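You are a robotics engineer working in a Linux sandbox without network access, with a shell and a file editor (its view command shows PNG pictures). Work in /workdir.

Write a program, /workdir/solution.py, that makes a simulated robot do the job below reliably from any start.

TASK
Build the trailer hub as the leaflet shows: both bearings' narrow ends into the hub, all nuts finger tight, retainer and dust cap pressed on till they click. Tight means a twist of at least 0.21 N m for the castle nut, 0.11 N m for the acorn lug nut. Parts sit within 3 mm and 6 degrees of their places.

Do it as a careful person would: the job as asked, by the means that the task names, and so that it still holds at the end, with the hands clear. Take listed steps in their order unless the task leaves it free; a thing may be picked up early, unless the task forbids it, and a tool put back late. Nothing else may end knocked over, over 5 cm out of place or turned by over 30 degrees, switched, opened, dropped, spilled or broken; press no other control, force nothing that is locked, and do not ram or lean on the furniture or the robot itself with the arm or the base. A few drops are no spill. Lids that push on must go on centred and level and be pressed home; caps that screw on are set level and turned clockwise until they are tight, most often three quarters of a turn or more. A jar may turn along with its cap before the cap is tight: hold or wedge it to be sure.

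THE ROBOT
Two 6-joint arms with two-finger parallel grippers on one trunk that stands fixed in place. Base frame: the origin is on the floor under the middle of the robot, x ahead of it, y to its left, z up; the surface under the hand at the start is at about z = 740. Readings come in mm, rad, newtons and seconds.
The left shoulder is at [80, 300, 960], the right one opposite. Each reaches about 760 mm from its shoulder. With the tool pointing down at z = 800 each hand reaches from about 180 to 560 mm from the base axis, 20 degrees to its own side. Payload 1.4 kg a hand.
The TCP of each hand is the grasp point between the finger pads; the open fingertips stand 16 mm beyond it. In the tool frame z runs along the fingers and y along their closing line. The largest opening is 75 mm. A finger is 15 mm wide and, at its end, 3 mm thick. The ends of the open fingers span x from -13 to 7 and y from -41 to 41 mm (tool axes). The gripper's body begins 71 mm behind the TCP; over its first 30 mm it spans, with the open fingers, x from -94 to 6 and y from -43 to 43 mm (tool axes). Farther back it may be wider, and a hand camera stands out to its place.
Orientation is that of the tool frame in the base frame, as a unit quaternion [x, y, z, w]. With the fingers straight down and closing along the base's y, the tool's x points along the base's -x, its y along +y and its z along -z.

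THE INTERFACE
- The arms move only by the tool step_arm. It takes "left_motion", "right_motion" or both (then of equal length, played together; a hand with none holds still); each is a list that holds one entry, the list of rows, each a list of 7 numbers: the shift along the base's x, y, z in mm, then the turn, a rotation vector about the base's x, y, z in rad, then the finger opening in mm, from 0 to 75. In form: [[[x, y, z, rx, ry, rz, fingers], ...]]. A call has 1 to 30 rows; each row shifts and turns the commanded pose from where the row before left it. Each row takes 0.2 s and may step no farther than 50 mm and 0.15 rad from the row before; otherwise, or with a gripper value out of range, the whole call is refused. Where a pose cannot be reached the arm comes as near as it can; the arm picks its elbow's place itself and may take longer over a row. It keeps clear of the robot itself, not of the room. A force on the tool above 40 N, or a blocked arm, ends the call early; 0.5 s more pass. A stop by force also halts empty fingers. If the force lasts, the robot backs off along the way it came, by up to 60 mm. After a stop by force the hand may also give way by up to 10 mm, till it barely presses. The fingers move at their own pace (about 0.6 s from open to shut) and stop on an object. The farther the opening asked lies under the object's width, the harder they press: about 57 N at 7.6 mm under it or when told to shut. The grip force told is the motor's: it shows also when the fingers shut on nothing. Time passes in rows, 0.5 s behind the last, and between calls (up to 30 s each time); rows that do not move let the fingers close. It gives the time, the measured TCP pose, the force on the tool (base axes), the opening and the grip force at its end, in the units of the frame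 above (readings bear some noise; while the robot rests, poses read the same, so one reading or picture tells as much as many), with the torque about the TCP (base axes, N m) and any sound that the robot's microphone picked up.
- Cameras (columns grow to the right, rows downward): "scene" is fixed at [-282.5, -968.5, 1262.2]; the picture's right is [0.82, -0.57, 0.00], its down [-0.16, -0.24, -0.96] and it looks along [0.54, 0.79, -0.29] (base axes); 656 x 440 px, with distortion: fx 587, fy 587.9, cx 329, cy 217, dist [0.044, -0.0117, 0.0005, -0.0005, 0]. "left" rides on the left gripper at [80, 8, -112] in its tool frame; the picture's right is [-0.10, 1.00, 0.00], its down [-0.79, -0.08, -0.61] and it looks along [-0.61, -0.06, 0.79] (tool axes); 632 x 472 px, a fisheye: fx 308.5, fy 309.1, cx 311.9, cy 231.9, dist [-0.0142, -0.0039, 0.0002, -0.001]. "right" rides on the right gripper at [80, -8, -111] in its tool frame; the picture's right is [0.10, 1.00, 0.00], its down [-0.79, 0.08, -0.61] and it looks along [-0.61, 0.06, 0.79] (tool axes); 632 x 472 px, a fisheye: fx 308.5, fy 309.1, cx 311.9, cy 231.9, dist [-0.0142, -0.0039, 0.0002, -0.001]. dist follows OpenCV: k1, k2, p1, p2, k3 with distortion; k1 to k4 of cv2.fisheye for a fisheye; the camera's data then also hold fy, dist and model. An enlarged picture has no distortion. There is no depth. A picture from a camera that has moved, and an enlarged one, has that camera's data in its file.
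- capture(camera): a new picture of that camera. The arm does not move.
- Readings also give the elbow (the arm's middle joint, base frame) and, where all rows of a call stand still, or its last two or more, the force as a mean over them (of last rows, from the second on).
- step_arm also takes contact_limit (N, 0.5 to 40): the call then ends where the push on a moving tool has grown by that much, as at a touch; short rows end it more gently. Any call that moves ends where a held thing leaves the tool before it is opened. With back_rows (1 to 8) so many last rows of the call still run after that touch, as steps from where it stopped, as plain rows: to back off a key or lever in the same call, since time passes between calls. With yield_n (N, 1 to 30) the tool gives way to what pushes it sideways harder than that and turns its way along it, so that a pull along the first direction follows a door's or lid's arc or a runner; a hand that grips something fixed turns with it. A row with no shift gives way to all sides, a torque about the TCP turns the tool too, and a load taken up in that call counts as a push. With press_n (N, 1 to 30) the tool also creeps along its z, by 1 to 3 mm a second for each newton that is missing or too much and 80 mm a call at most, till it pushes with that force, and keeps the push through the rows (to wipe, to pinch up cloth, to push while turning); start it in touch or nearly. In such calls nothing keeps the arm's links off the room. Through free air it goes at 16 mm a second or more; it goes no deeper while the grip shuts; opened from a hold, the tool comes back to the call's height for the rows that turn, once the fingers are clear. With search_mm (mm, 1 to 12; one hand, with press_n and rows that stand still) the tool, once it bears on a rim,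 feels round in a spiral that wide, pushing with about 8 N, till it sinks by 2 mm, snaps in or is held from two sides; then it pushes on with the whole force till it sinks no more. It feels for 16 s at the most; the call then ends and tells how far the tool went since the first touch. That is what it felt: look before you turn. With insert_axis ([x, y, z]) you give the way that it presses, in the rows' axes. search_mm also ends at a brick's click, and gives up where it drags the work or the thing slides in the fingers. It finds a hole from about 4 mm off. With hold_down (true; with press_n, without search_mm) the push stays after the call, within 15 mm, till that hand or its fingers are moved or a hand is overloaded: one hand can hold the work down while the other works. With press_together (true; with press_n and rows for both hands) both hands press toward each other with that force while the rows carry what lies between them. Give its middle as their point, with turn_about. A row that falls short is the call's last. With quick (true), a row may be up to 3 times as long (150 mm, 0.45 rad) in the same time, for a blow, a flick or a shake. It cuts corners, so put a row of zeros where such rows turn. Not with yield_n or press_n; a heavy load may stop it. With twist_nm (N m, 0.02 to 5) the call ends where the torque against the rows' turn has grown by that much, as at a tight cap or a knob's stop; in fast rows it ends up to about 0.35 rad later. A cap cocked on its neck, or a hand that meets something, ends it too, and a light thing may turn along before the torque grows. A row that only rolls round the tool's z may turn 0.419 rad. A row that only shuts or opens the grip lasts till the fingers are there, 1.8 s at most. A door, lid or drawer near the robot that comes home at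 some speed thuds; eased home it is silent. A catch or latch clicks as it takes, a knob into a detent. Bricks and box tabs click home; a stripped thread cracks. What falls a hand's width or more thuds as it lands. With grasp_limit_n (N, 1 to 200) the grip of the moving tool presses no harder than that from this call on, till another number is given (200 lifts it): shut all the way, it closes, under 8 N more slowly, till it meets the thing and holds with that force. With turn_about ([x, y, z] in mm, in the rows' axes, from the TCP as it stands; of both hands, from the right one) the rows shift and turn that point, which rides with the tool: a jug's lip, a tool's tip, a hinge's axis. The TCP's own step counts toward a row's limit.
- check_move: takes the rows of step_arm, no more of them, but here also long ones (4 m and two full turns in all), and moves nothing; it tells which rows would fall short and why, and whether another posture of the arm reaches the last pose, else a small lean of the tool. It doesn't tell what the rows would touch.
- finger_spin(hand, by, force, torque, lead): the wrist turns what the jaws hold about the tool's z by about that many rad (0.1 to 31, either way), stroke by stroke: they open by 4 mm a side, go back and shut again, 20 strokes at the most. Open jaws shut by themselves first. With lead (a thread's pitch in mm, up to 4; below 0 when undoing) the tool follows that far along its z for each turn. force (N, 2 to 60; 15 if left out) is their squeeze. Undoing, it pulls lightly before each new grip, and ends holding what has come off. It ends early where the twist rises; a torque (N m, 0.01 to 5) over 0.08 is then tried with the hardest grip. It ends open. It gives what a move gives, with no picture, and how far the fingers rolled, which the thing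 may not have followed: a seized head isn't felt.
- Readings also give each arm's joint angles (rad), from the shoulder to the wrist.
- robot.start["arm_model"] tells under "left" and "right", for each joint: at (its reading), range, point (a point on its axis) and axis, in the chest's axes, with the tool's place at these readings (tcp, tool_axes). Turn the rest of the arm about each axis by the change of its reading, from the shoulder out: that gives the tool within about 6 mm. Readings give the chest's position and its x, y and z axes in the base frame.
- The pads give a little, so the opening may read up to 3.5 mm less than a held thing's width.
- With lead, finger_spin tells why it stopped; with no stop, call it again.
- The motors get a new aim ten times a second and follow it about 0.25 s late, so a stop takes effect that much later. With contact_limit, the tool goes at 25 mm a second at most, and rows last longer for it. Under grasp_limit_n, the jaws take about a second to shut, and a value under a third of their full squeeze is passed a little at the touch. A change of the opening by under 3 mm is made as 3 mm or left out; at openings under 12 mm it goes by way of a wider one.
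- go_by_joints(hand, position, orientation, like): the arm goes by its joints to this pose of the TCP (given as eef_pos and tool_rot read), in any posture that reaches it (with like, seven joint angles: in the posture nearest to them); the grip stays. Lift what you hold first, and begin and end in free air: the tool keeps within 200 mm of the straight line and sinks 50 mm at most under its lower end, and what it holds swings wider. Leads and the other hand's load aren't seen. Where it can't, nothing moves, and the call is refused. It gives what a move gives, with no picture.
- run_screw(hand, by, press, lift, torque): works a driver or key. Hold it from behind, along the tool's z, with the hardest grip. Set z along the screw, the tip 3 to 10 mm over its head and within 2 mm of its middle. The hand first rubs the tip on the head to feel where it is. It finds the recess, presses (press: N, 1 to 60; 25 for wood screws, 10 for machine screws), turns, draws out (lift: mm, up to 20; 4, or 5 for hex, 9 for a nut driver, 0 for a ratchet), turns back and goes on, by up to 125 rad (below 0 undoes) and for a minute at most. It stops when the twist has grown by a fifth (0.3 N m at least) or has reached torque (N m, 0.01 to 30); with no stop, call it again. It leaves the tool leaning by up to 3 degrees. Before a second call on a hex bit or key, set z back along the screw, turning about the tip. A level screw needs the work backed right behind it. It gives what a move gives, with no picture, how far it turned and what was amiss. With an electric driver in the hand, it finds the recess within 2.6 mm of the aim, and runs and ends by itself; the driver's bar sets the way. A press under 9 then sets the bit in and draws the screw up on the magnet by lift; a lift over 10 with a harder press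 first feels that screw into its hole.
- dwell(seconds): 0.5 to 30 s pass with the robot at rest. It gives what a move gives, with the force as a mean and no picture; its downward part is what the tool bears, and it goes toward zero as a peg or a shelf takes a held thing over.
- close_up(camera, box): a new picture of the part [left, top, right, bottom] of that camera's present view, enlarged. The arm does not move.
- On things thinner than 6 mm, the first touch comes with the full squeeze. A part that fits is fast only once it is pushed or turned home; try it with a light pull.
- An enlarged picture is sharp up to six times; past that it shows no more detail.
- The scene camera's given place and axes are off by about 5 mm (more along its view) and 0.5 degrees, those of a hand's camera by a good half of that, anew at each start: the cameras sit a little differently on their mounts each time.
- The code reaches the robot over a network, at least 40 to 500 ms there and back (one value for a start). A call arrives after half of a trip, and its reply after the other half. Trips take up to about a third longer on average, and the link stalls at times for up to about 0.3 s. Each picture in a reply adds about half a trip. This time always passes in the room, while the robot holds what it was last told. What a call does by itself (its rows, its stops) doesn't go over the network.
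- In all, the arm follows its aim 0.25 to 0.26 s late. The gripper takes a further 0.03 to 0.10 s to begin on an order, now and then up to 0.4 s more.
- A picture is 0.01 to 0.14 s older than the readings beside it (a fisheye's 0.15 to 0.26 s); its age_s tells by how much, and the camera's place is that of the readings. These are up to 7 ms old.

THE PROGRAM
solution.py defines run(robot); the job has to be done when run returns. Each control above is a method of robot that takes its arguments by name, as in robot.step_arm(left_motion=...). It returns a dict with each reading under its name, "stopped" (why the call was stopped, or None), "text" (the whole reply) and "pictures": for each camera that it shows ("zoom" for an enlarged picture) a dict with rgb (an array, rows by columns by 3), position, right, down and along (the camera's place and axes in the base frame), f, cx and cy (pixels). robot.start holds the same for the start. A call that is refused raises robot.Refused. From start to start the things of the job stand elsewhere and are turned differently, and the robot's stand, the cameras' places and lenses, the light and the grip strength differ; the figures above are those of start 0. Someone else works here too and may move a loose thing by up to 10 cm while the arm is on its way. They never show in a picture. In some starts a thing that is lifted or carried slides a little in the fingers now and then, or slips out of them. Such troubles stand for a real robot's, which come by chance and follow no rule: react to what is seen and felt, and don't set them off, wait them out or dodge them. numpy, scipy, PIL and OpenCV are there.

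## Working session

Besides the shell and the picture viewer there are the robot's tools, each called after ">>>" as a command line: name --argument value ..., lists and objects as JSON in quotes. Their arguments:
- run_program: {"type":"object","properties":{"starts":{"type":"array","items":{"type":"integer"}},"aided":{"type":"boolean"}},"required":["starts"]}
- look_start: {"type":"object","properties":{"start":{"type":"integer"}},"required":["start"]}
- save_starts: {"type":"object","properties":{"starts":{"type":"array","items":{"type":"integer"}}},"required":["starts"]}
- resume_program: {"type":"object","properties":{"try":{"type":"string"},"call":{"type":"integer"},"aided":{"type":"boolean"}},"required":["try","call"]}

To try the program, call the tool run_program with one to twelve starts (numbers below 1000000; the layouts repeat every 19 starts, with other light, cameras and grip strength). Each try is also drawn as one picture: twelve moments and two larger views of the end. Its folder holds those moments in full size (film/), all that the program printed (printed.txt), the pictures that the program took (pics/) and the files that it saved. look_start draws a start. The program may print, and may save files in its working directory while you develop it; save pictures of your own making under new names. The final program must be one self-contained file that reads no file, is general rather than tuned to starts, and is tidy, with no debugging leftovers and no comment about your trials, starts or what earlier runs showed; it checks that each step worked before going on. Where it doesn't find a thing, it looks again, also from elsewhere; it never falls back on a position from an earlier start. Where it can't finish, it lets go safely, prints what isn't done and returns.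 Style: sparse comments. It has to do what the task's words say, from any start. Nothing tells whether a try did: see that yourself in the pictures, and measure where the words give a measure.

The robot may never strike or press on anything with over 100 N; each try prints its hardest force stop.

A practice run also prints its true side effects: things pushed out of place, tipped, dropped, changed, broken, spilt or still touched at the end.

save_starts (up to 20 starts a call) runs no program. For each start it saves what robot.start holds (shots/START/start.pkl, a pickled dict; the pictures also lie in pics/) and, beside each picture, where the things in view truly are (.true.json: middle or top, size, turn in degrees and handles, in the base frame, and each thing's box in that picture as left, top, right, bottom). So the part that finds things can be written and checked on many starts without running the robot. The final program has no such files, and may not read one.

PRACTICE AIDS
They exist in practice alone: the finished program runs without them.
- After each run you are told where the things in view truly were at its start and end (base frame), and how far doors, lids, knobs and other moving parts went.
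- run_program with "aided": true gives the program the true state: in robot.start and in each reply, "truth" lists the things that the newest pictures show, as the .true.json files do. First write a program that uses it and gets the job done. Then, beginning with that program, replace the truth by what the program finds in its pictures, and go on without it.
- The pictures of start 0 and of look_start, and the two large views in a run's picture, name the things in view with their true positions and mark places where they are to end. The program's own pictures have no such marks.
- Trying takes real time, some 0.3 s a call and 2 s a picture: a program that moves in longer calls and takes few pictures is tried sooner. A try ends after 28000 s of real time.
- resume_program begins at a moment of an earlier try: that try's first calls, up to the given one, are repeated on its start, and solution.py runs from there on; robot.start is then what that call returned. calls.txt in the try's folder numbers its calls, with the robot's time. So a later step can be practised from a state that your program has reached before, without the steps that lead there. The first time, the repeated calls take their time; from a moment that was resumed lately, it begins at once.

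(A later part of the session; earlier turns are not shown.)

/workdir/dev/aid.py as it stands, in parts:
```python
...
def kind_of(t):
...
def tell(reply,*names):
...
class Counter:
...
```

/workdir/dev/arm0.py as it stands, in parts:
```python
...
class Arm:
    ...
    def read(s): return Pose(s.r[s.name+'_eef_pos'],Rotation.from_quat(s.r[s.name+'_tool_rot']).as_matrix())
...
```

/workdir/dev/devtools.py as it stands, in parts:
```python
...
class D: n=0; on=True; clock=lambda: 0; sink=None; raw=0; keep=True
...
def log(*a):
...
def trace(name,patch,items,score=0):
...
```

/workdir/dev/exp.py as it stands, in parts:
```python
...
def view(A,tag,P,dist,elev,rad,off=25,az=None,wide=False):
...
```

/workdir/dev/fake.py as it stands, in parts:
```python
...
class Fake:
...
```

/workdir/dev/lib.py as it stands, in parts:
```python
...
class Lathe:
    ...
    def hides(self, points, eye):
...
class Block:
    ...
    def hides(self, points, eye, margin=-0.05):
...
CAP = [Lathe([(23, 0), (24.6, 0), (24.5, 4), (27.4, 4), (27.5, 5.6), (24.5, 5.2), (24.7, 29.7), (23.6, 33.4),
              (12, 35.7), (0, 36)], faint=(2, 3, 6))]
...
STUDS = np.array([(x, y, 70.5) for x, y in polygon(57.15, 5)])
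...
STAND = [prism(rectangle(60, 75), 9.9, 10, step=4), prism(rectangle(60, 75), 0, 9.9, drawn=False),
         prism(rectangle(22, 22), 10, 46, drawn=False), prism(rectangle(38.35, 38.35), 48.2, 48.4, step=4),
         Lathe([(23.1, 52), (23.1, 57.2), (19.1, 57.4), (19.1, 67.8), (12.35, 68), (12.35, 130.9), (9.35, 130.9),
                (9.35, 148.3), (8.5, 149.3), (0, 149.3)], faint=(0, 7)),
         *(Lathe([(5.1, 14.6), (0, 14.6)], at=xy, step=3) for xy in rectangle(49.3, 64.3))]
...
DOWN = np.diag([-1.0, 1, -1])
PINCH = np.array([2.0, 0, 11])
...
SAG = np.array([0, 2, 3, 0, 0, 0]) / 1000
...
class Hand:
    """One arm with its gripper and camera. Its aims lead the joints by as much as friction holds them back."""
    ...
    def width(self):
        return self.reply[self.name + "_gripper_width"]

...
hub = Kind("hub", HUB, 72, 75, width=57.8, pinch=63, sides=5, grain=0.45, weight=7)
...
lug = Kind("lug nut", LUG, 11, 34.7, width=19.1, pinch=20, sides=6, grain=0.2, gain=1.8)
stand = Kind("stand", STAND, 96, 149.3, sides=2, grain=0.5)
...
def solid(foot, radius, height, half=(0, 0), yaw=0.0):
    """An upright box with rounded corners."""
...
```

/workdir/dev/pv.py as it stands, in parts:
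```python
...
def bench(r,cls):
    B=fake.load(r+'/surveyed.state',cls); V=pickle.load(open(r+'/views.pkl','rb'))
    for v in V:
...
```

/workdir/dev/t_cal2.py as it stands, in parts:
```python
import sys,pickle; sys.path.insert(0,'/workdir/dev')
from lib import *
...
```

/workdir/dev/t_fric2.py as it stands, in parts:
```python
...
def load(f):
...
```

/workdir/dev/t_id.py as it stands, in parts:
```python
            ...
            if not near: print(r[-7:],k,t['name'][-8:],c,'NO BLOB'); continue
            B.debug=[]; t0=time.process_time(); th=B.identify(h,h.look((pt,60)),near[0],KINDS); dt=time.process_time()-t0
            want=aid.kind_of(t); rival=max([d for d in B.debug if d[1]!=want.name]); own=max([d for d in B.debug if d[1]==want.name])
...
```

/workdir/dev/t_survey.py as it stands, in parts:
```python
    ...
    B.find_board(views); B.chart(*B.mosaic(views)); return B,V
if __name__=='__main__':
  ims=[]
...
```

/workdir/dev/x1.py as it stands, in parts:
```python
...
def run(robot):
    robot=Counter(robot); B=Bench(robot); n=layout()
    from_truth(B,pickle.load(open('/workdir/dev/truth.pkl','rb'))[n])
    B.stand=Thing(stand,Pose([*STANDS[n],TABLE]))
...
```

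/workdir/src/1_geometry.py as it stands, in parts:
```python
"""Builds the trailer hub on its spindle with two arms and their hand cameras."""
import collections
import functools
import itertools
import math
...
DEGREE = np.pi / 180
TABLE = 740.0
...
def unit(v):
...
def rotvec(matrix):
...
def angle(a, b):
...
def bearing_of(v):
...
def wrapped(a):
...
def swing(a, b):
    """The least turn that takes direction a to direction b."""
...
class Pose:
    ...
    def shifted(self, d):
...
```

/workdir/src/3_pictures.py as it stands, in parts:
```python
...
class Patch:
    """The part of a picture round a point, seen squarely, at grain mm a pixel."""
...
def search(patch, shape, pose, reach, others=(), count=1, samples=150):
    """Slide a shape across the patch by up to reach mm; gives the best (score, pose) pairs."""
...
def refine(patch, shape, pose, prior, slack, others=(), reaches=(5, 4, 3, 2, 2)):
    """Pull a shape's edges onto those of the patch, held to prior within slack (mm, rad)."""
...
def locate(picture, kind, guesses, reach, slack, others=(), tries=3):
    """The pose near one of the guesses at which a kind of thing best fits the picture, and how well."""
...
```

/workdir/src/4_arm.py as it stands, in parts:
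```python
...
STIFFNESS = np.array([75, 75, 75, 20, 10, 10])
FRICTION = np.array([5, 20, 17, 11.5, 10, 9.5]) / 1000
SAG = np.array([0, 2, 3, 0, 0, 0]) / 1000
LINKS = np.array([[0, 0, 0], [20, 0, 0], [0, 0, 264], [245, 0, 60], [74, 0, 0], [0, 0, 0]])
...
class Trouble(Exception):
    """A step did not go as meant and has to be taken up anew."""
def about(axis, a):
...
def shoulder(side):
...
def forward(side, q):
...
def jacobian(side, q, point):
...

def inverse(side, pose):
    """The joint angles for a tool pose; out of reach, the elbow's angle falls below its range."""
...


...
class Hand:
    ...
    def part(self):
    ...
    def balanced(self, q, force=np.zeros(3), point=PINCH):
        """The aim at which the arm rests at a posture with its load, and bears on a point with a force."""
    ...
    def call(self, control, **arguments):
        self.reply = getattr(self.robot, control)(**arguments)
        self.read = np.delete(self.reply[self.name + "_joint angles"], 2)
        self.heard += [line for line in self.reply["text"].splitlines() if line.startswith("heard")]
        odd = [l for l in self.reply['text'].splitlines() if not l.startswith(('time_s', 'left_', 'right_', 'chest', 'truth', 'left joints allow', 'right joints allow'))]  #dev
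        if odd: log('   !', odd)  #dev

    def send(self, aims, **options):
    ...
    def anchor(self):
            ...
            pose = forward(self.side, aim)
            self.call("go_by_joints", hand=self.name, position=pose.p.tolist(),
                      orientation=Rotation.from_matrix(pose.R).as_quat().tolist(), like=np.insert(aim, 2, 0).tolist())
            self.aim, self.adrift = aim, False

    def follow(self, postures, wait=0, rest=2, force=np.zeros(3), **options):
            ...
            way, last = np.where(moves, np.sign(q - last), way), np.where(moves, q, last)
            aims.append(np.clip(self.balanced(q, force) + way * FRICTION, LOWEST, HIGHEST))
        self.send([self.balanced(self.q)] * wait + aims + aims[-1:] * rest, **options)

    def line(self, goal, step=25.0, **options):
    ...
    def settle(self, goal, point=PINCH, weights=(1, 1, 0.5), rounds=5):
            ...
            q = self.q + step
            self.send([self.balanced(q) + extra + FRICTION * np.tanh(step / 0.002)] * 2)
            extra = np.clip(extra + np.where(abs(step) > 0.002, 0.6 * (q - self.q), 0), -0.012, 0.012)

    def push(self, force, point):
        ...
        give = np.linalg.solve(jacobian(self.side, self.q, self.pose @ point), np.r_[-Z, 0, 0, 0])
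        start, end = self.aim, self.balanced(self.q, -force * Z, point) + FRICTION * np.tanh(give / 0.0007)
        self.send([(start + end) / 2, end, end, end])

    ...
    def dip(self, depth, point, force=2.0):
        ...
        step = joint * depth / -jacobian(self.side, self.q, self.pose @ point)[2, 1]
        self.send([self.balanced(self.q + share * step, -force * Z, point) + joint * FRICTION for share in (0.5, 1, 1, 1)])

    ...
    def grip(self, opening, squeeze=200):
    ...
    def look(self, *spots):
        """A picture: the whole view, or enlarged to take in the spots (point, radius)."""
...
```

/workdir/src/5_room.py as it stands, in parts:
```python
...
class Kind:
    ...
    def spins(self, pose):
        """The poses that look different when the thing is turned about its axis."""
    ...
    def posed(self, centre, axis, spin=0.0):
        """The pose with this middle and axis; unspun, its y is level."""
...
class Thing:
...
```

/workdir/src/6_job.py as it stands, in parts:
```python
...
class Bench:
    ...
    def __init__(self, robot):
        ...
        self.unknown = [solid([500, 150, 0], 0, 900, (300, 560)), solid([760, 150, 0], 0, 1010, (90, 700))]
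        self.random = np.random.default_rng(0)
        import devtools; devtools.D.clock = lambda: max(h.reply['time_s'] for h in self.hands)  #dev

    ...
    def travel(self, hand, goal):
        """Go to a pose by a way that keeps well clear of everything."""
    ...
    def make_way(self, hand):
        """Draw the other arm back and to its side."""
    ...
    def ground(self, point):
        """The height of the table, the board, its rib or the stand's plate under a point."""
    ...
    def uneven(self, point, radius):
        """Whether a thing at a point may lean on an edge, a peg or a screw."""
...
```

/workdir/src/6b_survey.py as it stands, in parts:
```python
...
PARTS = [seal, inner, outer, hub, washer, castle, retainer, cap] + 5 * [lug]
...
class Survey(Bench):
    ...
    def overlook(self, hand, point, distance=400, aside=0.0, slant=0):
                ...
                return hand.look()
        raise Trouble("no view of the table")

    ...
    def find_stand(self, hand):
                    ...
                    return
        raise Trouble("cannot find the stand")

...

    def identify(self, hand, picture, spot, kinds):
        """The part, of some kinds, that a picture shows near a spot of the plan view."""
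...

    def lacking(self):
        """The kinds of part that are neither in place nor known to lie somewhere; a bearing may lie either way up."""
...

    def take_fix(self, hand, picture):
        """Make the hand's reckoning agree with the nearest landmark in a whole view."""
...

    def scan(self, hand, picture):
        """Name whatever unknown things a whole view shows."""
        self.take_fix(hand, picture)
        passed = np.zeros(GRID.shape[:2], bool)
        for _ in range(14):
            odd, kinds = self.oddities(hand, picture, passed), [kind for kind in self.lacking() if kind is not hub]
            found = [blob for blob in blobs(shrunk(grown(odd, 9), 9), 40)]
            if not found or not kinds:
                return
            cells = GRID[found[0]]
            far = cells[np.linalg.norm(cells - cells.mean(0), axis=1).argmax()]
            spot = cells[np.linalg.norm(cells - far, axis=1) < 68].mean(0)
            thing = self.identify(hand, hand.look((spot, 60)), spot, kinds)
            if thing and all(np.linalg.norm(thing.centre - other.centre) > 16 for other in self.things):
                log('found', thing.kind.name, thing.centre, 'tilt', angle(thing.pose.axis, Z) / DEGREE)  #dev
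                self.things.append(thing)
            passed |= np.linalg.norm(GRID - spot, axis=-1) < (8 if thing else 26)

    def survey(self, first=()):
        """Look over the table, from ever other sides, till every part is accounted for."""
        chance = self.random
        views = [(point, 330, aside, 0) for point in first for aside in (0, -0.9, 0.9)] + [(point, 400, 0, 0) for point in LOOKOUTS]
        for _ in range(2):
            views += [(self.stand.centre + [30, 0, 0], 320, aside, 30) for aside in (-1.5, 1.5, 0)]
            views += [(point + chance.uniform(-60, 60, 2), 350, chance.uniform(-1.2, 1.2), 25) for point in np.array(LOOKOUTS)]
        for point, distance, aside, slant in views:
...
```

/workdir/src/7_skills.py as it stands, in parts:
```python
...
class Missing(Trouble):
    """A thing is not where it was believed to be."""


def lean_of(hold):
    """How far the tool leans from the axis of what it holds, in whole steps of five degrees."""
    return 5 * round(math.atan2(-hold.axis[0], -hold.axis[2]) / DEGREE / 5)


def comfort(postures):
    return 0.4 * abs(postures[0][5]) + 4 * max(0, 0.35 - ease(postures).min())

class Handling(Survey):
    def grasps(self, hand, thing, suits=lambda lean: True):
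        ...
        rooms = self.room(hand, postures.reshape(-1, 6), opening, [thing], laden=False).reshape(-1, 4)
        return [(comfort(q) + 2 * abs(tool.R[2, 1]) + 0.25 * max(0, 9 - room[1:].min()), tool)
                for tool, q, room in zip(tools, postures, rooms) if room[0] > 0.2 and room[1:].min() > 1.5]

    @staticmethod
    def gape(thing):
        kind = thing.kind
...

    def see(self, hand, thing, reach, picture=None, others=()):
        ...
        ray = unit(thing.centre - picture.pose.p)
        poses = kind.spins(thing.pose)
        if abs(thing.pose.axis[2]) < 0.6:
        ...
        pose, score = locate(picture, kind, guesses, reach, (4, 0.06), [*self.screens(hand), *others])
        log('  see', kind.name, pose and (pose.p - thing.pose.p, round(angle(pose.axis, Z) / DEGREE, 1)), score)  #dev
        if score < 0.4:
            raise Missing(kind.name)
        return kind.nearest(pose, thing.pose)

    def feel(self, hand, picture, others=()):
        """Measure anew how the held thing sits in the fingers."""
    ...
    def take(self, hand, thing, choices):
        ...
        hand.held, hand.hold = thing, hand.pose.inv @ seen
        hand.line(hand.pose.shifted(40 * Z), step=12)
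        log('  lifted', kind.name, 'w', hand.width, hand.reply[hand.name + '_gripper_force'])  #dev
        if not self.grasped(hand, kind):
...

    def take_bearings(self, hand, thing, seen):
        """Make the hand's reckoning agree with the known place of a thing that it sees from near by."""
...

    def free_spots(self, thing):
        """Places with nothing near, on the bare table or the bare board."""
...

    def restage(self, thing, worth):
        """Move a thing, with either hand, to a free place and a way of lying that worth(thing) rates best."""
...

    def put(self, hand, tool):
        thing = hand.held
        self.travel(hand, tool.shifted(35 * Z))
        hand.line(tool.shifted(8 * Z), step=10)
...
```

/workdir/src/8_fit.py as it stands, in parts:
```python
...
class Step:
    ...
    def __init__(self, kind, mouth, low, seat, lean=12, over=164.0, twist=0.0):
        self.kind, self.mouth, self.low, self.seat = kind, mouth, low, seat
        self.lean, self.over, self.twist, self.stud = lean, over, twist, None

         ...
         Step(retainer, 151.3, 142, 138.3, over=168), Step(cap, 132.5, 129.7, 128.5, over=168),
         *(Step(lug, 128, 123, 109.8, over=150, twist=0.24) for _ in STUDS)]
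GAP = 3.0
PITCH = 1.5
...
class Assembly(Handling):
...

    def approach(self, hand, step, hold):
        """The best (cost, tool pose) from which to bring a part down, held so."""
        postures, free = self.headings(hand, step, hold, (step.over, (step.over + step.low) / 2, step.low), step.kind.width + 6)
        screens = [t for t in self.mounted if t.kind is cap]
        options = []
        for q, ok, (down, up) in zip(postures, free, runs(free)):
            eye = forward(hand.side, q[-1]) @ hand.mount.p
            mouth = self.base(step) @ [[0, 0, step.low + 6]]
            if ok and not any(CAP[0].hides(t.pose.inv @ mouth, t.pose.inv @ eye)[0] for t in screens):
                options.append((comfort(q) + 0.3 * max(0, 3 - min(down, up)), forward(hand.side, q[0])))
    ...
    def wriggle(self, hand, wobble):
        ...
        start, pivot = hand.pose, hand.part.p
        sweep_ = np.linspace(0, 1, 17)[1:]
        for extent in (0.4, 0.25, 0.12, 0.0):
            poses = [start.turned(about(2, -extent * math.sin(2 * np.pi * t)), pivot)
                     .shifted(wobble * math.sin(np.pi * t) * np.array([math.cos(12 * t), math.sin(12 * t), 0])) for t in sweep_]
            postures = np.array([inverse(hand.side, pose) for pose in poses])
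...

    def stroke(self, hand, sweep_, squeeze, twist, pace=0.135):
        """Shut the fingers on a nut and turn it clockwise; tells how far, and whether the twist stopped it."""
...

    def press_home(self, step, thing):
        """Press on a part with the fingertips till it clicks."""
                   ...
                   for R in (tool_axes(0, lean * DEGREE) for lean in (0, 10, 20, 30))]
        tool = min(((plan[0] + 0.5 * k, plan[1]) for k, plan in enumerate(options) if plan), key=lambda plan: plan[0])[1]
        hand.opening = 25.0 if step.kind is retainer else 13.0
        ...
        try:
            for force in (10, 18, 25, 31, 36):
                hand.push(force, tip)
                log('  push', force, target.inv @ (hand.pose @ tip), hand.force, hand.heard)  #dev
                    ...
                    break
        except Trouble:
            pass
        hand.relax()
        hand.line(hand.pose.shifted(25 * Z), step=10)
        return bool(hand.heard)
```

```bash
cd /workdir
cat > /tmp/ed.py <<'P'
def sub(f,a,b,n=1):
    f='/workdir/'+f; s=open(f).read(); assert s.count(a)>=1,(f,a); open(f,'w').write(s.replace(a,b) if n==0 else s.replace(a,b,n))
def cut(f,a,b,new):
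    f='/workdir/'+f; s=open(f).read(); i=s.index(a); j=s.index(b,i+1) if b else len(s); open(f,'w').write(s[:i]+new+s[j:])
P
python3 - <<'P'
import sys; sys.path.insert(0,'/tmp')
from ed import *
A='src/4_arm.py'
sub(A,'FRICTION = np.array([5, 20, 17, 11.5, 10, 9.5]) / 1000\n','')
sub(A,'''def inverse(side, pose):''','''def friction(side, q):
    """How far each joint lags behind its aim; the more, the more of the gripper's weight it bears."""
    lever = abs(jacobian(side, q, forward(side, q) @ [-40, 0, -100])[2])
    return ([5.3, 0, 12, 9.8, 7.3, 9.4] + lever * [0, 0.054, 0.016, 0.07, 0.3, 0]) / 1000


def inverse(side, pose):''')
sub(A,'way * FRICTION','way * friction(self.side, q)')
sub(A,'extra + FRICTION * np.tanh','extra + friction(self.side, q) * np.tanh')
sub(A,'0.6 * (q - self.q), 0), -0.012, 0.012)','0.7 * (q - self.q), 0), -0.015, 0.015)')
sub(A,'point) + FRICTION * np.tanh','point) + friction(self.side, self.q) * np.tanh')
sub(A,'''        self.send([self.balanced(self.q + share * step, -force * Z, point) + joint * FRICTION for share in (0.5, 1, 1, 1)])''',
'''        lead = joint * (friction(self.side, self.q) + 0.001)
        self.send([self.balanced(self.q + share * step, -force * Z, point) + lead for share in (0.5, 1, 1, 1)])''')
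sub(A,'''        self.reply = getattr(self.robot, control)(**arguments)
''','''        try:
            self.reply = getattr(self.robot, control)(**arguments)
        except self.robot.Refused as refusal:
            raise Trouble(str(refusal))
''')
sub(A,'''            self.call("go_by_joints", hand=self.name, position=pose.p.tolist(),
                      orientation=Rotation.from_matrix(pose.R).as_quat().tolist(), like=np.insert(aim, 2, 0).tolist())
            self.aim, self.adrift = aim, False
''','''            with contextlib.suppress(Trouble):
                self.call("go_by_joints", hand=self.name, position=pose.p.tolist(),
                          orientation=Rotation.from_matrix(pose.R).as_quat().tolist(), like=np.insert(aim, 2, 0).tolist())
                self.aim, self.adrift = aim, False
''')
sub('src/1_geometry.py','import collections\n','import collections\nimport contextlib\n')

S='src/6b_survey.py'
cut(S,'    def identify(','    def lacking(','''    def identify(self, hand, picture, spot, kinds, floor=None):
        """The part, of some kinds, that a picture shows near a spot of the plan view, and the evidence for it."""
        eye, floor, fits = picture.pose.p, floor or self.ground(spot), [(0.0, None)]
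        others = self.screens(hand) + [(t.kind.shape, t.pose) for t in [self.stand, *self.mounted, *self.things]
                                       if t.kind.height > 40 and np.linalg.norm(t.centre - spot) < 260]
        patches = {gain: [Patch(picture, spot, 52, grain, gain) for grain in (0.7, 0.3)] for gain in {k.gain for k in kinds}}

        def attempt(kind, guesses, reach, count, doubt):
            coarse, fine = patches[kind.gain]
            hits = [hit for guess in guesses for hit in search(coarse, kind.shape, guess, reach, others[:1])]
            for _, prior in sorted(hits, key=lambda hit: -hit[0])[:count]:
                pose = refine(coarse, kind.shape, prior, prior, (3, 0.1), others, (4, 3, 2, 2))
                pose = refine(fine, kind.shape, pose, prior, (3, 0.1), others, (4, 3, 2))
                fits.append((evidence(fine, kind.shape, pose, others) - doubt, Thing(kind, pose)))
                self.debug.append((round(fits[-1][0]), kind.name, oddness))  #dev
            return max(fits, key=lambda fit: fit[0])

        for oddness, enough in enumerate((70, 45, 35)):
            for kind in kinds:
                guesses = [kind.posed(on_ray(eye, spot, floor + kind.rise(axis) - 4 * (oddness == 1)), axis, spin)
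                           for axis, spin in ways_to_lie(kind, oddness)]
                weight, thing = attempt(kind, guesses, 20, 6 if kind is lug else 3, 6 * (oddness > 0))
            if weight > enough and (oddness or not self.uneven(thing.centre, thing.kind.span)):
                break
        if thing and thing.kind is lug:
            heading = bearing_of(thing.pose.axis)
            guesses = [lug.posed(thing.centre, about(2, heading + a) @ [1, 0, -0.04], spin)
                       for a in (-0.15, 0, 0.15, 3, 3.14, 3.3) for spin in (np.pi / 6, 0)]
            weight, thing = attempt(lug, guesses, 8, 8, 0)
        if thing: trace(thing.kind.name, patches[thing.kind.gain][1], [(thing.kind.shape, thing.pose, others)], weight)  #dev
        return weight, thing

''')
cut(S,'    def lacking(','    def take_fix(','''    def lacking(self, known=None):
        """The kinds of part that are not among some things, or all that are known; a bearing may lie either way up."""
        count = collections.Counter(inner if kind is outer else kind for kind in PARTS)
        count.subtract(inner if t.kind is outer else t.kind for t in (self.things + self.mounted if known is None else known))
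        return [kind for kind in dict.fromkeys(PARTS) if count[inner if kind is outer else kind] > 0]

''')
cut(S,'    def scan(','    def survey(','''    def scan(self, hand, picture):
        """Name whatever unknown things a whole view shows."""
        self.take_fix(hand, picture)
        passed, kinds = np.zeros(GRID.shape[:2], bool), [kind for kind in self.lacking(self.mounted) if kind is not hub]
        for _ in range(14):
            found = blobs(shrunk(grown(self.oddities(hand, picture, passed), 9), 9), 40)
            if not found or not self.lacking():
                return
            cells = GRID[found[0]]
            far = cells[np.linalg.norm(cells - cells.mean(0), axis=1).argmax()]
            spot = cells[np.linalg.norm(cells - far, axis=1) < 68].mean(0)
            weight, thing = self.identify(hand, hand.look((spot, 60)), spot, kinds)
            sure = thing and weight > (28 if thing.kind in self.lacking() else 50)
            if sure:
                self.note(self.grounded(thing, picture.pose.p))
            passed |= np.linalg.norm(GRID - spot, axis=-1) < (8 if sure else 26)

    def note(self, thing):
        """Keep a thing in mind, in place of what was believed of its spot and, if there is but one, of its kind."""
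        log('found', thing.kind.name, thing.centre, 'tilt', angle(thing.pose.axis, Z) / DEGREE)  #dev
        single = thing.kind not in (inner, outer, lug)
        self.things = [other for other in self.things if np.linalg.norm(thing.centre - other.centre) > 16
                       and not (single and other.kind is thing.kind)] + [thing]

''')
sub('dev/t_id.py',"th=B.identify(h,h.look((pt,60)),near[0],KINDS);","w,th=B.identify(h,h.look((pt,60)),near[0],KINDS); th=B.grounded(th,p.pose.p) if w>28 else None;")

K='src/7_skills.py'
sub(K,'''    """A thing is not where it was believed to be."""
''','''    """A thing is not where it was believed to be."""

    def __init__(self, thing):
        super().__init__("cannot find the " + thing.kind.name)
        self.thing = thing


class Blocked(Trouble):
    """No hand can get at a thing."""
''')
cut(K,'        poses = kind.spins(thing.pose)','        log(\'  see\'','''        poses, tilt = kind.spins(thing.pose), angle(thing.pose.axis, Z)
        if abs(thing.pose.axis[2]) < 0.6:
            poses += [thing.pose.turned(about(2, a), thing.centre) for a in (-0.2, 0.2, *(np.pi,) * (reach > 8))]
        elif 0.07 < tilt < 1:
            poses += kind.spins(thing.pose.turned(swing(thing.pose.axis, Z), thing.centre))
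        guesses = [pose.shifted(ray * depth) for pose in poses for depth in ((0, -8, 8) if reach > 8 else (0,))]
        others = self.screens(hand) + list(others) + ([(STAND[4:5], self.stand.pose)] if self.on_spindle(thing.centre) else [])
        pose, score = locate(picture, kind, guesses, reach, (4, 0.06), others, tries=5 if reach > 8 else 3)
''')
sub(K,'raise Missing(kind.name)','raise Missing(thing)')
sub(K,'''    def feel(self, hand''','''    def on_spindle(self, point):
        return np.linalg.norm((point - self.stand.pose.p)[:2]) < 22

    def feel(self, hand''')
sub(K,'''        hand.line(hand.pose.shifted(40 * Z), step=12)
''','''        self.withdraw(hand)
''')
sub(K,'''    def take_bearings(''','''    def withdraw(self, hand, rise=40):
        """Go straight up, and on till the fingers and what they hold are clear of the spindle."""
        low = hand.part.p if hand.held else hand.pose @ (16 * Z)
        if self.on_spindle(low):
            rise = max(rise, TABLE + 164 - low[2])
        hand.line(hand.pose.shifted(rise * Z), step=12)

    def take_bearings(''')
cut(K,'    @staticmethod\n    def let_go','    def free_spots','''    def let_go(self, hand, rise=45):
        thing, hand.held = hand.held, None
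        thing.pose = hand.pose @ hand.hold
        hand.grip(max(hand.width, thing.kind.width) + 9)
        self.withdraw(hand, rise)

''')
cut(K,'    def restage(','    def put(','''    def handiness(self, thing):
        """How ill a thing lies for the left hand to take it from above; naught is best."""
        leans = [abs(lean_of(tool.inv @ thing.pose)) for _, tool in self.grasps(self.left, thing)]
        return min(leans) / 20 if leans else 9 + np.linalg.norm(thing.centre - self.stand.centre) / 100

    def rests(self, thing, worth):
        """Free places for a thing, with ways for it to lie there, in the order of their worth."""
        kind, up, rests = thing.kind, thing.pose.axis[2], []
        spots = sorted(self.free_spots(thing), key=lambda free: self.random.uniform(0, 60) - min(free[1], 70)
                       + 0.4 * abs(np.linalg.norm(free[0][:2] - shoulder(1)[:2]) - 390)
                       + 0.25 * np.linalg.norm(free[0] - thing.centre))
        for spot, _ in spots[:24]:
            toward = bearing_of(shoulder(1) - spot) + self.random.uniform(-0.7, 0.7)
            level = np.array([math.cos(toward), math.sin(toward), 0])
            for axis in [Z] if up > 0.6 else [Z, level] if up > -0.6 else [level, -Z]:
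                rest = Thing(kind, kind.posed(spot + kind.rise(axis) * Z, axis, np.pi / 6))
                self.things[self.things.index(thing)] = rest
                rests.append((worth(rest) + len(rests) / 30, rest))
                self.things[self.things.index(rest)] = thing
        return sorted(rests, key=lambda rest: rest[0])

    def best_setting(self, hand, hold, rests):
        fits = ((value, self.setting(hand, hold, rest)) for value, rest in rests)
        found = list(itertools.islice(((value + fit[0], fit[1]) for value, fit in fits if fit), 3))
        return min(found, key=lambda fit: fit[0]) if found else None

    def restage(self, thing, worth):
        """Move a thing, with either hand, to a free place and a way of lying that worth(thing) rates best."""
        rests = self.rests(thing, worth)

        def choices(hand):
            settings, options = {}, []
            for cost, tool in self.grasps(hand, thing):
                hold = tool.inv @ thing.pose
                lean = lean_of(hold)
                if lean not in settings:
                    settings[lean] = self.best_setting(hand, hold, rests)
                if settings[lean]:
                    options.append((cost + settings[lean][0] + angle(tool.axis, -Z), tool))
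            return options

        plans = [(min(cost for cost, _ in options), hand) for hand in self.hands for options in [choices(hand)] if options]
        if not plans:
            raise Blocked("cannot get at the " + thing.kind.name)
        hand = min(plans, key=lambda plan: plan[0])[1]
        log('restage', thing.kind.name, thing.centre, [(round(float(c), 1), h.name) for c, h in plans], 'rests', np.array([r[0] for r in rests[:6]]))  #dev
        self.take(hand, thing, lambda _: choices(hand))
        self.put(hand, rests)

''')
sub(K,'''    def put(self, hand, tool):
        thing = hand.held
''','''    def put(self, hand, rests):
        thing, plan = hand.held, self.best_setting(hand, hand.hold, rests)
        if not plan:
            raise Trouble("nowhere to put the " + thing.kind.name)
        tool = plan[1]
''')
sub(K,'''        return [(comfort(q) + 2 * abs(tool.R[2, 1]) + 0.25 * max(0, 9 - room[1:].min()), tool)''',
'''        return [(comfort(q) + 2 * abs(tool.R[2, 1]) + 0.25 * max(0, 9 - room[1:].min()) + self.random.uniform(0, self.setbacks), tool)''')
sub('src/6_job.py','''        self.random = np.random.default_rng(0)
''','''        self.random, self.setbacks = np.random.default_rng(0), 0
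''')

F='src/8_fit.py'
sub(F,'Step(lug, 128, 123, 109.8, over=150, twist=0.24)','Step(lug, 128, 119, 109.6, over=150, twist=0.24)')
cut(F,'    def stroke(','    def press_home(','''    def stroke(self, hand, arc, squeeze, twist, pace=0.135):
        """Shut the fingers on a nut and turn it clockwise; tells how far, and whether the nut held them back."""
        start, pivot, stopped = hand.pose, hand.part.p, False
        postures = [inverse(hand.side, start.turned(about(2, -a), pivot).shifted(-a * PITCH / 2 / np.pi * Z))
                    for a in np.linspace(0, arc, int(abs(arc) / pace) + 2)[1:]]
        hand.opening = 0.0
        try:
            hand.follow(postures, wait=5, rest=1, force=-1.5 * Z, grasp_limit_n=squeeze, twist_nm=twist)
        except Trouble as trouble:
            stopped = "torque" in str(trouble)
            if not stopped and "left the tool" not in str(trouble):
                raise
        turned = arc / 2 - wrapped(rotvec(hand.pose.R @ start.R.T)[2] + arc / 2)
        log('  stroke', turned / DEGREE, stopped, 'w', hand.width, 'drift', hand.part.p - pivot, hand.reply['left_ft_torque']); import devtools; devtools.tell(hand, 'nut', above=830)  #dev
        return turned, stopped

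    def start_thread(self, step):
        """Give a nut that has just been put on as much of a turn as there is room for."""
        hand = self.left
        hand.hold = self.squared(hand.hold)
        free = self.headings(hand, step, hand.hold, (step.low,), step.kind.width + 8)[1]
        room = runs(free)[round(bearing_of(hand.part.R[:, 0]) / DEGREE / 10) % 36][0]
        if room > 2 and abs(lean_of(hand.hold)) < 30:
            self.stroke(hand, min(room - 2, 12) * 10 * DEGREE, 200, 0.15)

    def regrip(self, step, nut, hold, first, near):
        """Bring the open fingers round a nut's flats, as far back as they may go; tells that heading."""
        hand, sixth = self.left, np.pi / 3
        for attempt in range(4):
            heading = first - (first - bearing_of(nut.pose.R[:, 0]) + 0.1) % sixth + 0.1
            goal = Pose(nut.pose.p, about(2, heading)) @ hold.inv
            hand.opening = step.kind.width + 15
            if attempt:
                hand.line(goal, step=8)
            elif near:
                back = (heading - bearing_of((hand.pose @ hold).R[:, 0]) + 1) % (2 * np.pi) - 1
                hand.follow([inverse(hand.side, goal.turned(about(2, -a), nut.pose.p))
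                             for a in np.linspace(back, 0, int(abs(back) / 0.25) + 2)[1:]], wait=3, quick=True, grasp_limit_n=200)
            else:
                self.travel(hand, goal.shifted(22 * Z))
            seen = self.see(hand, nut, 8, others=[(t.kind.shape, t.pose) for t in self.mounted if t.kind is cap])
            nut.pose = Pose(seen.p, about(2, bearing_of(seen.R[:, 0])))
            miss = (hand.pose @ hold).inv @ nut.pose
            spin = (bearing_of(miss.R[:, 0]) + sixth / 2) % sixth - sixth / 2
            log('  regrip', miss.p, spin / DEGREE)  #dev
            if (abs(miss.p) < (3, 4, 3.5)).all() and abs(spin) < 0.2:
                hand.hold = hand.pose.inv @ nut.pose
                return heading
        raise Trouble("cannot get a grip on the " + step.kind.name)

    def screw(self, step, nut):
        """Run a nut down with a light grip, stroke by stroke, and tighten it slowly till it twice stops the hand."""
        hand, kind, sixth = self.left, step.kind, np.pi / 3
        hold, first, span = self.wrench_grasps(step)
        stiff, stops, total = False, 0, 0.0
        while total < 20 * np.pi:
            expected = bearing_of(nut.pose.R[:, 0])
            heading = self.regrip(step, nut, hold, first, total > 0)
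            lag = wrapped(bearing_of(nut.pose.R[:, 0]) - expected)
            arc = span - (first - heading)
            if span > sixth:
                arc = min(span // sixth, 3) * sixth - (first - heading)
            if stiff or (total > 0 and lag > 0.2):
                turned, stiff = self.stroke(hand, np.clip(arc, 0.3, 0.7), 200, step.twist, 0.03)
                stops = (stops + 1) * (stiff and abs(hand.width - kind.width) < 2.5)
            else:
                turned, stiff = self.stroke(hand, max(arc, 0.3), 270 / kind.radius, 0.16)
                stiff = stiff or hand.width > kind.width + 0.8
            nut.pose = Pose(nut.pose.p - turned * PITCH / 2 / np.pi * Z, about(2, -turned) @ nut.pose.R)
            total += max(turned, 0.5)
            if stops > 1:
                hand.grip(kind.width + 12)
                return self.withdraw(hand, 30)
        raise Trouble("the " + kind.name + " does not come tight")

''')
sub(F,'def press_home(self, step, thing):','def press_home(self, step):')
sub(F,'''        tool = min(((plan[0]''','''        if not any(options):
            raise Trouble("no room to press the " + step.kind.name)
        tool = min(((plan[0]''')
sub(F,'''        try:
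            for force in (10, 18, 25, 31, 36):''','''        with contextlib.suppress(Trouble):
            for force in (10, 18, 25, 31, 36):''')
sub(F,'''        except Trouble:
            pass
''','')
sub(F,'        return bool(hand.heard)\n','        return bool(hand.heard)\n\n\n')
sub(F,'sweep_ = np.linspace(0, 1, 17)[1:]\n        for','phases = np.linspace(0, 1, 17)[1:]\n        for')
sub(F,'for t in sweep_]','for t in phases]')
P
cat > src/9_run.py <<'E'
# ---------------------------------------------------------------- the job

class Job(Assembly):
    def __init__(self, robot):
        super().__init__(robot)
        self.started = None

    def candidates(self, kind):
        """The loose things of a kind; for want of one bearing, the other is taken as lying upside down."""
        if kind in self.lacking() and (kind is not lug or all(t.kind is not lug for t in self.things)):
            self.survey()
        bearings = [t for t in self.things if t.kind in (inner, outer)]
        if kind in (inner, outer) and bearings and all(t.kind is not kind for t in bearings):
            bearings[-1].kind, bearings[-1].pose = kind, bearings[-1].pose @ Pose(kind.height * Z, about(0, np.pi))
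        things = [t for t in self.things if t.kind is kind]
        if not things:
            raise Trouble("cannot find the " + kind.name)
        return things

    def shift(self, thing, worth):
        """Move a thing or, where it is hemmed in, one of its neighbours."""
        near = sorted((t for t in self.things if t is not thing), key=lambda t: np.linalg.norm(t.centre - thing.centre) - t.kind.span)
        for other in [thing] + [t for t in near[:3] if np.linalg.norm(t.centre - thing.centre) - t.kind.span < 110]:
            with contextlib.suppress(Blocked):
                return self.restage(other, worth if other is thing else self.handiness)
        raise Blocked("cannot get at the " + thing.kind.name)

    def clear_round_spindle(self):
        """Take away what would be hard to reach under the hub's flange."""
        for thing in list(self.things):
            if thing.kind is not hub and np.linalg.norm((thing.centre - self.stand.centre)[:2]) < 100 + thing.kind.span:
                with contextlib.suppress(Blocked):
                    self.shift(thing, self.handiness)

    def fetch(self, step):
        """Get a step's part into the left hand, held so that it can go on."""
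        direct = self.mountable(step)

        def worth(thing):
            options = direct(thing)
            return min(cost for cost, _ in options) if options else 7 + self.handiness(thing)

        for _ in range(8):
            things = self.candidates(step.kind)
            thing = min(things, key=lambda t: worth(t) + self.random.uniform(0, 3 * self.setbacks))
            if direct(thing):
                return self.take(self.left, thing, direct)
            self.shift(thing, worth)
        raise Trouble("cannot get the " + step.kind.name + " ready")

    def inspect(self, step, least=0.4):
        """The pose on its axis in which a step's part is seen, from here or from elsewhere; None if it is not there."""
        hand, kind = self.left, step.kind
        for attempt in range(4):
            if attempt or np.linalg.norm(hand.pose.p - self.base(step) @ (step.over * Z)) > 70:
                self.face(hand, step, attempt)
            picture = hand.look((self.base(step) @ (110 * Z), 100 if kind is not lug else 130))
            if kind is hub:
                target, others = self.stand.pose, self.screens(hand) + [(STAND[4:5], self.stand.pose)]
            else:
                target = self.sight(hand, step, picture)
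                shift = target @ self.base(step).inv
                others = self.screens(hand) + [(STAND[4:5], shift @ self.stand.pose)] * (kind not in (cap, lug)) + [
                    (t.kind.shape, shift @ t.pose) for t in self.mounted if t.kind is (cap if kind is lug else hub)]
            heights = np.arange(step.seat, (step.mouth or 100) + 6, 7)
            guesses = [pose for h in heights for pose in kind.spins(target @ Pose(h * Z))]
            pose, score = locate(picture, kind, guesses, 9, (4, 0.06), others, tries=5)
            if score > least:
                height = (target.inv @ pose.p)[2] if kind is hub else self.height_seen(pose, kind, target, picture)
                seen = target.inv @ pose
                log('  inspect', kind.name, 'height', height, 'seat', step.seat, seen.p, 'tilt', angle(seen.axis, Z) / DEGREE, score)  #dev
                ray = unit(pose.p - picture.pose.p) @ target.R
                return self.base(step) @ seen.shifted(ray * (height - seen.p[2]) / ray[2])

    def face(self, hand, step, variant):
        """Bring the camera to where it has a step's place in clear view."""
        point = self.base(step) @ ((step.seat + 10) * Z)
        ahead = bearing_of(point - shoulder(hand.side)) + (0, -0.6, 0.6, 0)[variant]
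        views = itertools.product(range(190, 320, 25), range(20, 56, 5), np.arange(-8, 9) * 0.25)
        for far, slant, aside in sorted(views, key=lambda v: v[0] / 8 + abs(v[1] - 40) + 20 * abs(v[2])):
            pose = self.viewpoint(hand, point, far, slant * DEGREE, ahead + aside)
            if self.usable(hand, pose) and not (step.kind is lug and self.behind_cap(point, pose @ hand.mount.p)):
                hand.opening = 75.0
                return self.travel(hand, pose)
        raise Trouble("no view of the " + step.kind.name)

    def judge(self, step, pose, highest):
        """Go on if a part lies level on its axis below a height; else it counts as loose again."""
        thing, self.started = self.started, None
        if pose is None:
            raise Missing(thing)
        thing.pose, seen = pose, self.base(step).inv @ pose
        if seen.p[2] > highest or angle(seen.axis, Z) > 8 * DEGREE or np.linalg.norm(seen.p[:2]) > (9 if step.kind is hub else 4):
            self.things.append(thing)
            raise Trouble("the " + step.kind.name + " sits askew")
        self.started = thing
        return seen.p[2]

    def fit(self, step):
        """Take a step on from wherever it stands, and check it."""
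        hand, kind = self.left, step.kind
        if not self.started:
            if kind is hub and not hand.held:
                self.clear_round_spindle()
                self.calibrate(hand)
            if not hand.held:
                self.fetch(step)
            self.bring_on(step)
            if step.twist:
                self.start_thread(step)
            self.started = hand.held
            self.things.remove(self.started)
            self.let_go(hand, 30)
        thing, clicks = self.started, kind in (retainer, cap)
        self.judge(step, self.inspect(step), max(step.low, step.seat) + 4 if step.twist or clicks else step.seat + 3.5)
        if step.twist:
            self.screw(step, thing)
        if clicks:
            step.clicked = self.press_home(step) or step.clicked
        if step.twist or clicks:
            height = self.judge(step, self.inspect(step), step.low + 4)
            if height > step.seat + 2.5 or (clicks and not step.clicked):
                raise Trouble("the " + kind.name + " is not home")
        thing.pose = Pose(self.base(step) @ (step.seat * Z), about(2, bearing_of(thing.pose.R[:, 0])))
        self.mounted.append(thing)
        self.started, self.hub = None, thing if kind is hub else self.hub

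    def recover(self, step, trouble):
        """Get clear, and find out anew where things are."""
        lost = [(trouble.thing, trouble.thing.centre)] if isinstance(trouble, Missing) else []
        for hand in self.hands:
            if hand.held or hand.pose.p[2] < TABLE + 175:
                hand.call("dwell", seconds=0.5)
                if hand.held and not self.grasped(hand, hand.held.kind):
                    lost.append((hand.held, hand.pose.p))
                    hand.held = None
                if not hand.held and hand.opening < hand.width:
                    hand.grip(hand.width + 10)
                with contextlib.suppress(Trouble):
                    self.withdraw(hand, 30)
        for hand in self.hands:
            if hand.held:
                with contextlib.suppress(Trouble):
                    self.feel(hand, hand.look((hand.part @ (hand.held.kind.middle * Z), hand.held.kind.span + 25)))
                if hand is self.right or hand.held.kind is not step.kind or self.setbacks % 2 == 0 or "badly" in str(trouble):
                    self.set_down(hand)
        for thing, point in lost:
            self.things = [t for t in self.things if t is not thing]
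            if thing.kind is step.kind and np.linalg.norm((point - self.base(step).p)[:2]) < 45 and self.inspect(step, 0.55):
                self.started = thing
            else:
                self.started = None if thing is self.started else self.started
                self.survey(first=[point])

    def set_down(self, hand):
        hand.held.pose = hand.part
        self.put(hand, self.rests(hand.held, self.handiness))

    def persist(self, step):
        trouble = None
        for self.setbacks in range(12):
            try:
                if trouble:
                    self.recover(step, trouble)
                return self.fit(step)
            except Trouble as again:
                trouble = again
                import traceback; log('TROUBLE', step.kind.name, self.setbacks, trouble, [f.name for f in traceback.extract_tb(again.__traceback__)][1:]); self.checkpoint('trouble')  #dev
        raise trouble

    def build(self):
        self.get_bearings()
        self.survey()
        self.checkpoint('surveyed')  #dev
        self.assemble()

    def assemble(self):
        for k, step in list(enumerate(STEPS))[len(self.mounted):]:
            if step.kind is lug:
                step.stud = 2 * k % len(STUDS)
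            log('STEP', k, step.kind.name)  #dev
            self.persist(step)
            self.checkpoint('step%d' % k)  #dev

    def checkpoint(self, name):  #dev
        pass  #dev

    def leave(self):
        """Set down what is held and draw both hands back."""
        for hand in self.hands:
            with contextlib.suppress(Trouble):
                if hand.held:
                    self.withdraw(hand)
                    self.set_down(hand)
        for hand in self.hands:
            with contextlib.suppress(Trouble):
                self.make_way(hand)


def run(robot):
    job = Job(robot)
    try:
        job.build()
    except Trouble as trouble:
        print("Stopped:", trouble)
        print("Not fitted:", ", ".join(kind.name for kind in PARTS[len(job.mounted):]))
    job.leave()
E
python3 - <<'P'
import sys; sys.path.insert(0,'/tmp')
from ed import *
F='src/8_fit.py'
sub(F,'self.lean, self.over, self.twist, self.stud = lean, over, twist, None','self.lean, self.over, self.twist, self.stud, self.clicked = lean, over, twist, None, False')
sub(F,'''        screens = [t for t in self.mounted if t.kind is cap]
''','')
sub(F,'''            mouth = self.base(step) @ [[0, 0, step.low + 6]]
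            if ok and not any(CAP[0].hides(t.pose.inv @ mouth, t.pose.inv @ eye)[0] for t in screens):''','''            if ok and not (step.kind is lug and self.behind_cap(self.base(step) @ (129 * Z), eye)):''')
sub(F,'''    def approach(''','''    def behind_cap(self, point, eye):
        return any(CAP[0].hides(t.pose.inv @ [point], t.pose.inv @ eye)[0] for t in self.mounted if t.kind is cap)

    def approach(''')
P
python3 build.py; cd dev; python3 -c "
import pickle; T=pickle.load(open('truth.pkl','rb')); print(type(T),len(T)); k=list(T)[0] if isinstance(T,dict) else 0; print(T[k] if not isinstance(T[k],dict) else list(T[k].items())[:3])" | cut -c1-1500
```

```text
<class 'dict'> 19
[{'name': 'hub grease seal', 'centre': [276.0, -129.0, 745.0], 'size': [50.0, 50.0, 10.0], 'yaw': -108.0, 'tilt': 0, 'foot_top_z': [740.0, 750.0], 'box': [-20, 95, 3, 141]}, {'name': 'tapered hub bearing', 'centre': [454.0, -177.0, 757.0], 'size': [43.0, 43.0, 14.0], 'yaw': -34.0, 'tilt': 0, 'foot_top_z': [750.0, 764.0], 'box': [6, 217, 27, 243]}, {'name': 'alloy wheel hub', 'centre': [389.0, 363.0, 777.0], 'size': [142.0, 143.0, 75.0], 'yaw': 4.0, 'tilt': 0, 'foot_top_z': [740.0, 815.0], 'box': [301, 11, 506, 207]}, {'name': 'tapered hub bearing', 'centre': [350.0, -230.0, 757.0], 'size': [43.0, 43.0, 14.0], 'yaw': -90.0, 'tilt': 180, 'foot_top_z': [750.0, 764.0], 'box': [-28, 168, -14, 199]}, {'name': 'spindle washer', 'centre': [435.0, -240.0, 759.0], 'size': [37.0, 37.0, 3.0], 'yaw': -90.0, 'tilt': 0, 'foot_top_z': [758.0, 761.0], 'box': [-11, 217, 2, 236]}, {'name': 'castle nut', 'centre': [515.0, 171.0, 754.0], 'size': [33.0, 29.0, 16.0], 'yaw': -21.0, 'tilt': 27, 'foot_top_z': [737.0, 771.0]}, {'name': 'nut retainer', 'centre': [519.0, 88.0, 754.0], 'size': [40.0, 40.0, 14.0], 'yaw':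 88.0, 'tilt': 22, 'foot_top_z': [740.0, 768.0], 'box': [135, 245, 168, 264]}, {'name': 'hub dust cap', 'centre': [280.0, 187.0, 758.0], 'size': [55.0, 55.0, 36.0], 'yaw': -99.0, 'tilt': 0, 'foot_top_z': [740.0, 776.0], 'box': [101, -28, 201, 61]}, {'name': 'acorn lug nut', 'centre': [585.0, -192.0, 750.0], 'size': [22.0, 21.0, 34.0], 'yaw': -145.0, 'tilt': 93, 'foot_top_z': [739.0, 761.0],
```

```bash
cd /workdir/dev && cat > dry.py <<'P'
import sys,os,time,pickle,types,traceback; sys.path.insert(0,'/workdir/dev')
import lib,devtools,aid,fake
from lib import *
os.makedirs('/tmp/dry',exist_ok=True); os.chdir('/tmp/dry')
TRUTH=pickle.load(open('/workdir/dev/truth.pkl','rb')); hub.weight=0
def send(h,aims,**o):
    B=h.B; qs=[]
    for a in aims:
        f=friction(h.side,h.read); h.read=np.clip(h.read,a+SAG-f,a+SAG+f); qs.append(h.q)
    h.aim=np.array(aims[-1]); B.t+=.2*len(aims)+.7; h.reply=dict(h.reply)
    h.reply[h.name+'_gripper_width']=h.opening if h.opening>0 else (h.held or B.nut or B.aimed).kind.width
    skip=[t for t in B.things if np.linalg.norm(t.pose@(t.kind.pinch*Z)-h.pose@PINCH)<(14 if t.kind is not hub else 30)]
    if len(qs)>2 and h.opening>0:
        r=B.room(h,np.array(qs),h.width if h.held else h.opening,skip,laden=False).min()
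        if r<-1.5: B.bumps.append((round(float(r)),B.step,[f.name for f in traceback.extract_stack()][-5:-2]))
Hand.send=send; Hand.anchor=lambda h:None; Hand.call=lambda h,*a,**k:None
Hand.look=lambda h,*s: (setattr(h.B,'pics',h.B.pics+1),types.SimpleNamespace(pose=h.eye))[1]
Hand.push=lambda h,f,p: h.heard.append('snap')
class Dry(Job):
    nut=aimed=None; step=None
    def survey(s,first=()): raise Trouble('survey asked')
    def calibrate(s,h): pass
    def see(s,hand,thing,reach,picture=None,others=()): s.pics+=1; s.aimed=thing; return thing.pose
    def feel(s,*a): pass
    def grasped(s,h,k): return True
    def sight(s,hand,step,picture): return s.base(step)
    def inspect(s,step,least=0): return Pose(s.base(step)@(step.seat*Z),s.started.pose.R)
    def touch_down(s,hand,point,most,step=4):
        if hand.held: hand.line(hand.pose.shifted(-8*Z))
    def restage(s,t,w): super().restage(t,w); s.notes.append('re:'+t.kind.name[:3])
    def bring_on(s,step): s.notes.append('%s%+d'%(step.kind.name[:3].upper(),lean_of(s.left.hold))); super().bring_on(step)
    def stroke(s,hand,arc,sq,tw,pace=.135):
        r=super().stroke(hand,arc,sq,tw,pace); s.turned+=r[0]; return r[0],s.turned>4
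    def screw(s,step,nut):
        s.nut,s.turned=nut,0; w=s.wrench_grasps(step); s.notes.append('w%d/%d'%(lean_of(w[0]),w[2]/DEGREE)); super().screw(step,nut); s.nut=None
    def fit(s,step): s.step=step.kind.name; s.turned=0; super().fit(step)
    def recover(s,step,t): s.notes.append('!!'+str(t)); super().recover(step,t)
def make(n,seed=0):
    B=Dry(fake.Fake(n)); B.random=np.random.default_rng(seed); B.t=B.pics=0; B.notes=[]; B.bumps=[]; devtools.D.clock=lambda:B.t
    for h in B.hands: h.B=B
    B.stand=Thing(stand,Pose([*aid.STANDS[n],TABLE])); B.mat=GRID[...,0]>235; rnd=np.random.default_rng(seed)
    for t in TRUTH[n]:
        k=aid.kind_of(t); c=np.array(t['centre'],float)
        if 'board' in t['name']: B.board=Thing(board,Pose([*c[:2],TABLE],about(2,t['yaw']*DEGREE)))
        elif 'leaflet' in t['name']:
            R=about(2,(t['yaw']+90)*DEGREE); x,y,_=R.T@c; x-=min(t['size'][:2])/2+5
            B.unknown=[solid(R@[x+100+14*j,y,TABLE],0,40*j+40,(100-14*j,240),bearing_of(R[:,0])) for j in range(7)]
        elif k:
            tilt=t['tilt'] if k is not outer else 180-t['tilt']
            B.things.append(Thing(k,k.posed(c,about(2,(t['yaw']+(90 if k is lug else 0))*DEGREE+np.pi*seed)@about(1,tilt*DEGREE)@Z,np.pi/6 if k is lug else rnd.uniform(0,6))))
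    for t in B.things:
        if .1<angle(t.pose.axis,Z)<1 and t.kind is not lug:
            ups=[a for a in np.arange(36)*10*DEGREE if B.ground(t.centre+about(2,a)@X*t.kind.radius)>TABLE]
            if ups: t.pose=t.kind.posed(t.centre,about(2,bearing_of(-sum(about(2,a)@X for a in ups)))@about(1,angle(t.pose.axis,Z))@Z)
    for h in B.hands: h.read=inverse(h.side,Pose([380,300*h.side,1000],DOWN))
    for s in STEPS: s.clicked=False
    return B
if __name__=='__main__':
  seed=int(sys.argv[1])
  for n in map(int,sys.argv[2:]):
    os.makedirs('/tmp/dry/%d'%n,exist_ok=True); os.chdir('/tmp/dry/%d'%n); open('log.txt','w'); B=make(n,seed); t0=time.process_time()
    try: B.assemble(); B.leave(); res='OK'
    except Exception as e: res='FAIL '+repr(e); log(traceback.format_exc())
    print(n,len(B.things)+len(B.mounted),res,'t%d p%d cpu%d'%(B.t,B.pics,time.process_time()-t0),' '.join(B.notes)[:420],'BUMPS %s'%sorted(B.bumps)[:3] if B.bumps else '',flush=True)
P
timeout 550 python3 dry.py 0 2 0
```

```text
2 13 FAIL Blocked('cannot get at the lug nut') t516 p87 cpu29 GRE-15 INN+15 re:lug HUB+15 OUT+5 WAS+15 CAS+0 w10/200 RET+45 DUS+15 LUG+15 w10/190 LUG-45 w30/190 !!cannot get at the lug nut !!cannot get at the lug nut !!cannot get at the lug nut !!cannot get at the lug nut !!cannot get at the lug nut !!cannot get at the lug nut !!cannot get at the lug nut !!cannot get at the lug nut !!cannot get at the lug nut !!cannot get at the lug nut !!cannot get at the lug nut BUMPS [(-7, 'grease seal', ['bring_on', 'enter', 'sink']), (-3, 'grease seal', ['bring_on', 'bring_on', 'enter']), (-3, 'lug nut', ['fit', 'fit', 'let_go'])]
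0 13 FAIL Blocked('cannot get at the lug nut') t856 p139 cpu69 GRE-15 INN+35 re:cas re:ret re:lug HUB+15 re:out re:out re:dus OUT+5 WAS+45 CAS+15 w10/200 RET+15 DUS+15 LUG+15 w10/170 !!cannot get at the lug nut !!cannot get at the lug nut re:lug re:lug !!cannot get at the lug nut re:lug !!cannot get at the lug nut !!cannot get at the lug nut !!cannot get at the lug nut !!cannot get at the lug nut re:lug !!cannot get at the lug nut !!cannot get at the lug nut re:lug LUG+15 w30/17 BUMPS [(-7, 'grease seal', ['bring_on', 'bring_on', 'sink']), (-4, 'grease seal', ['bring_on', 'bring_on', 'enter']), (-3, 'lug nut', ['fit', 'fit', 'let_go'])]
```

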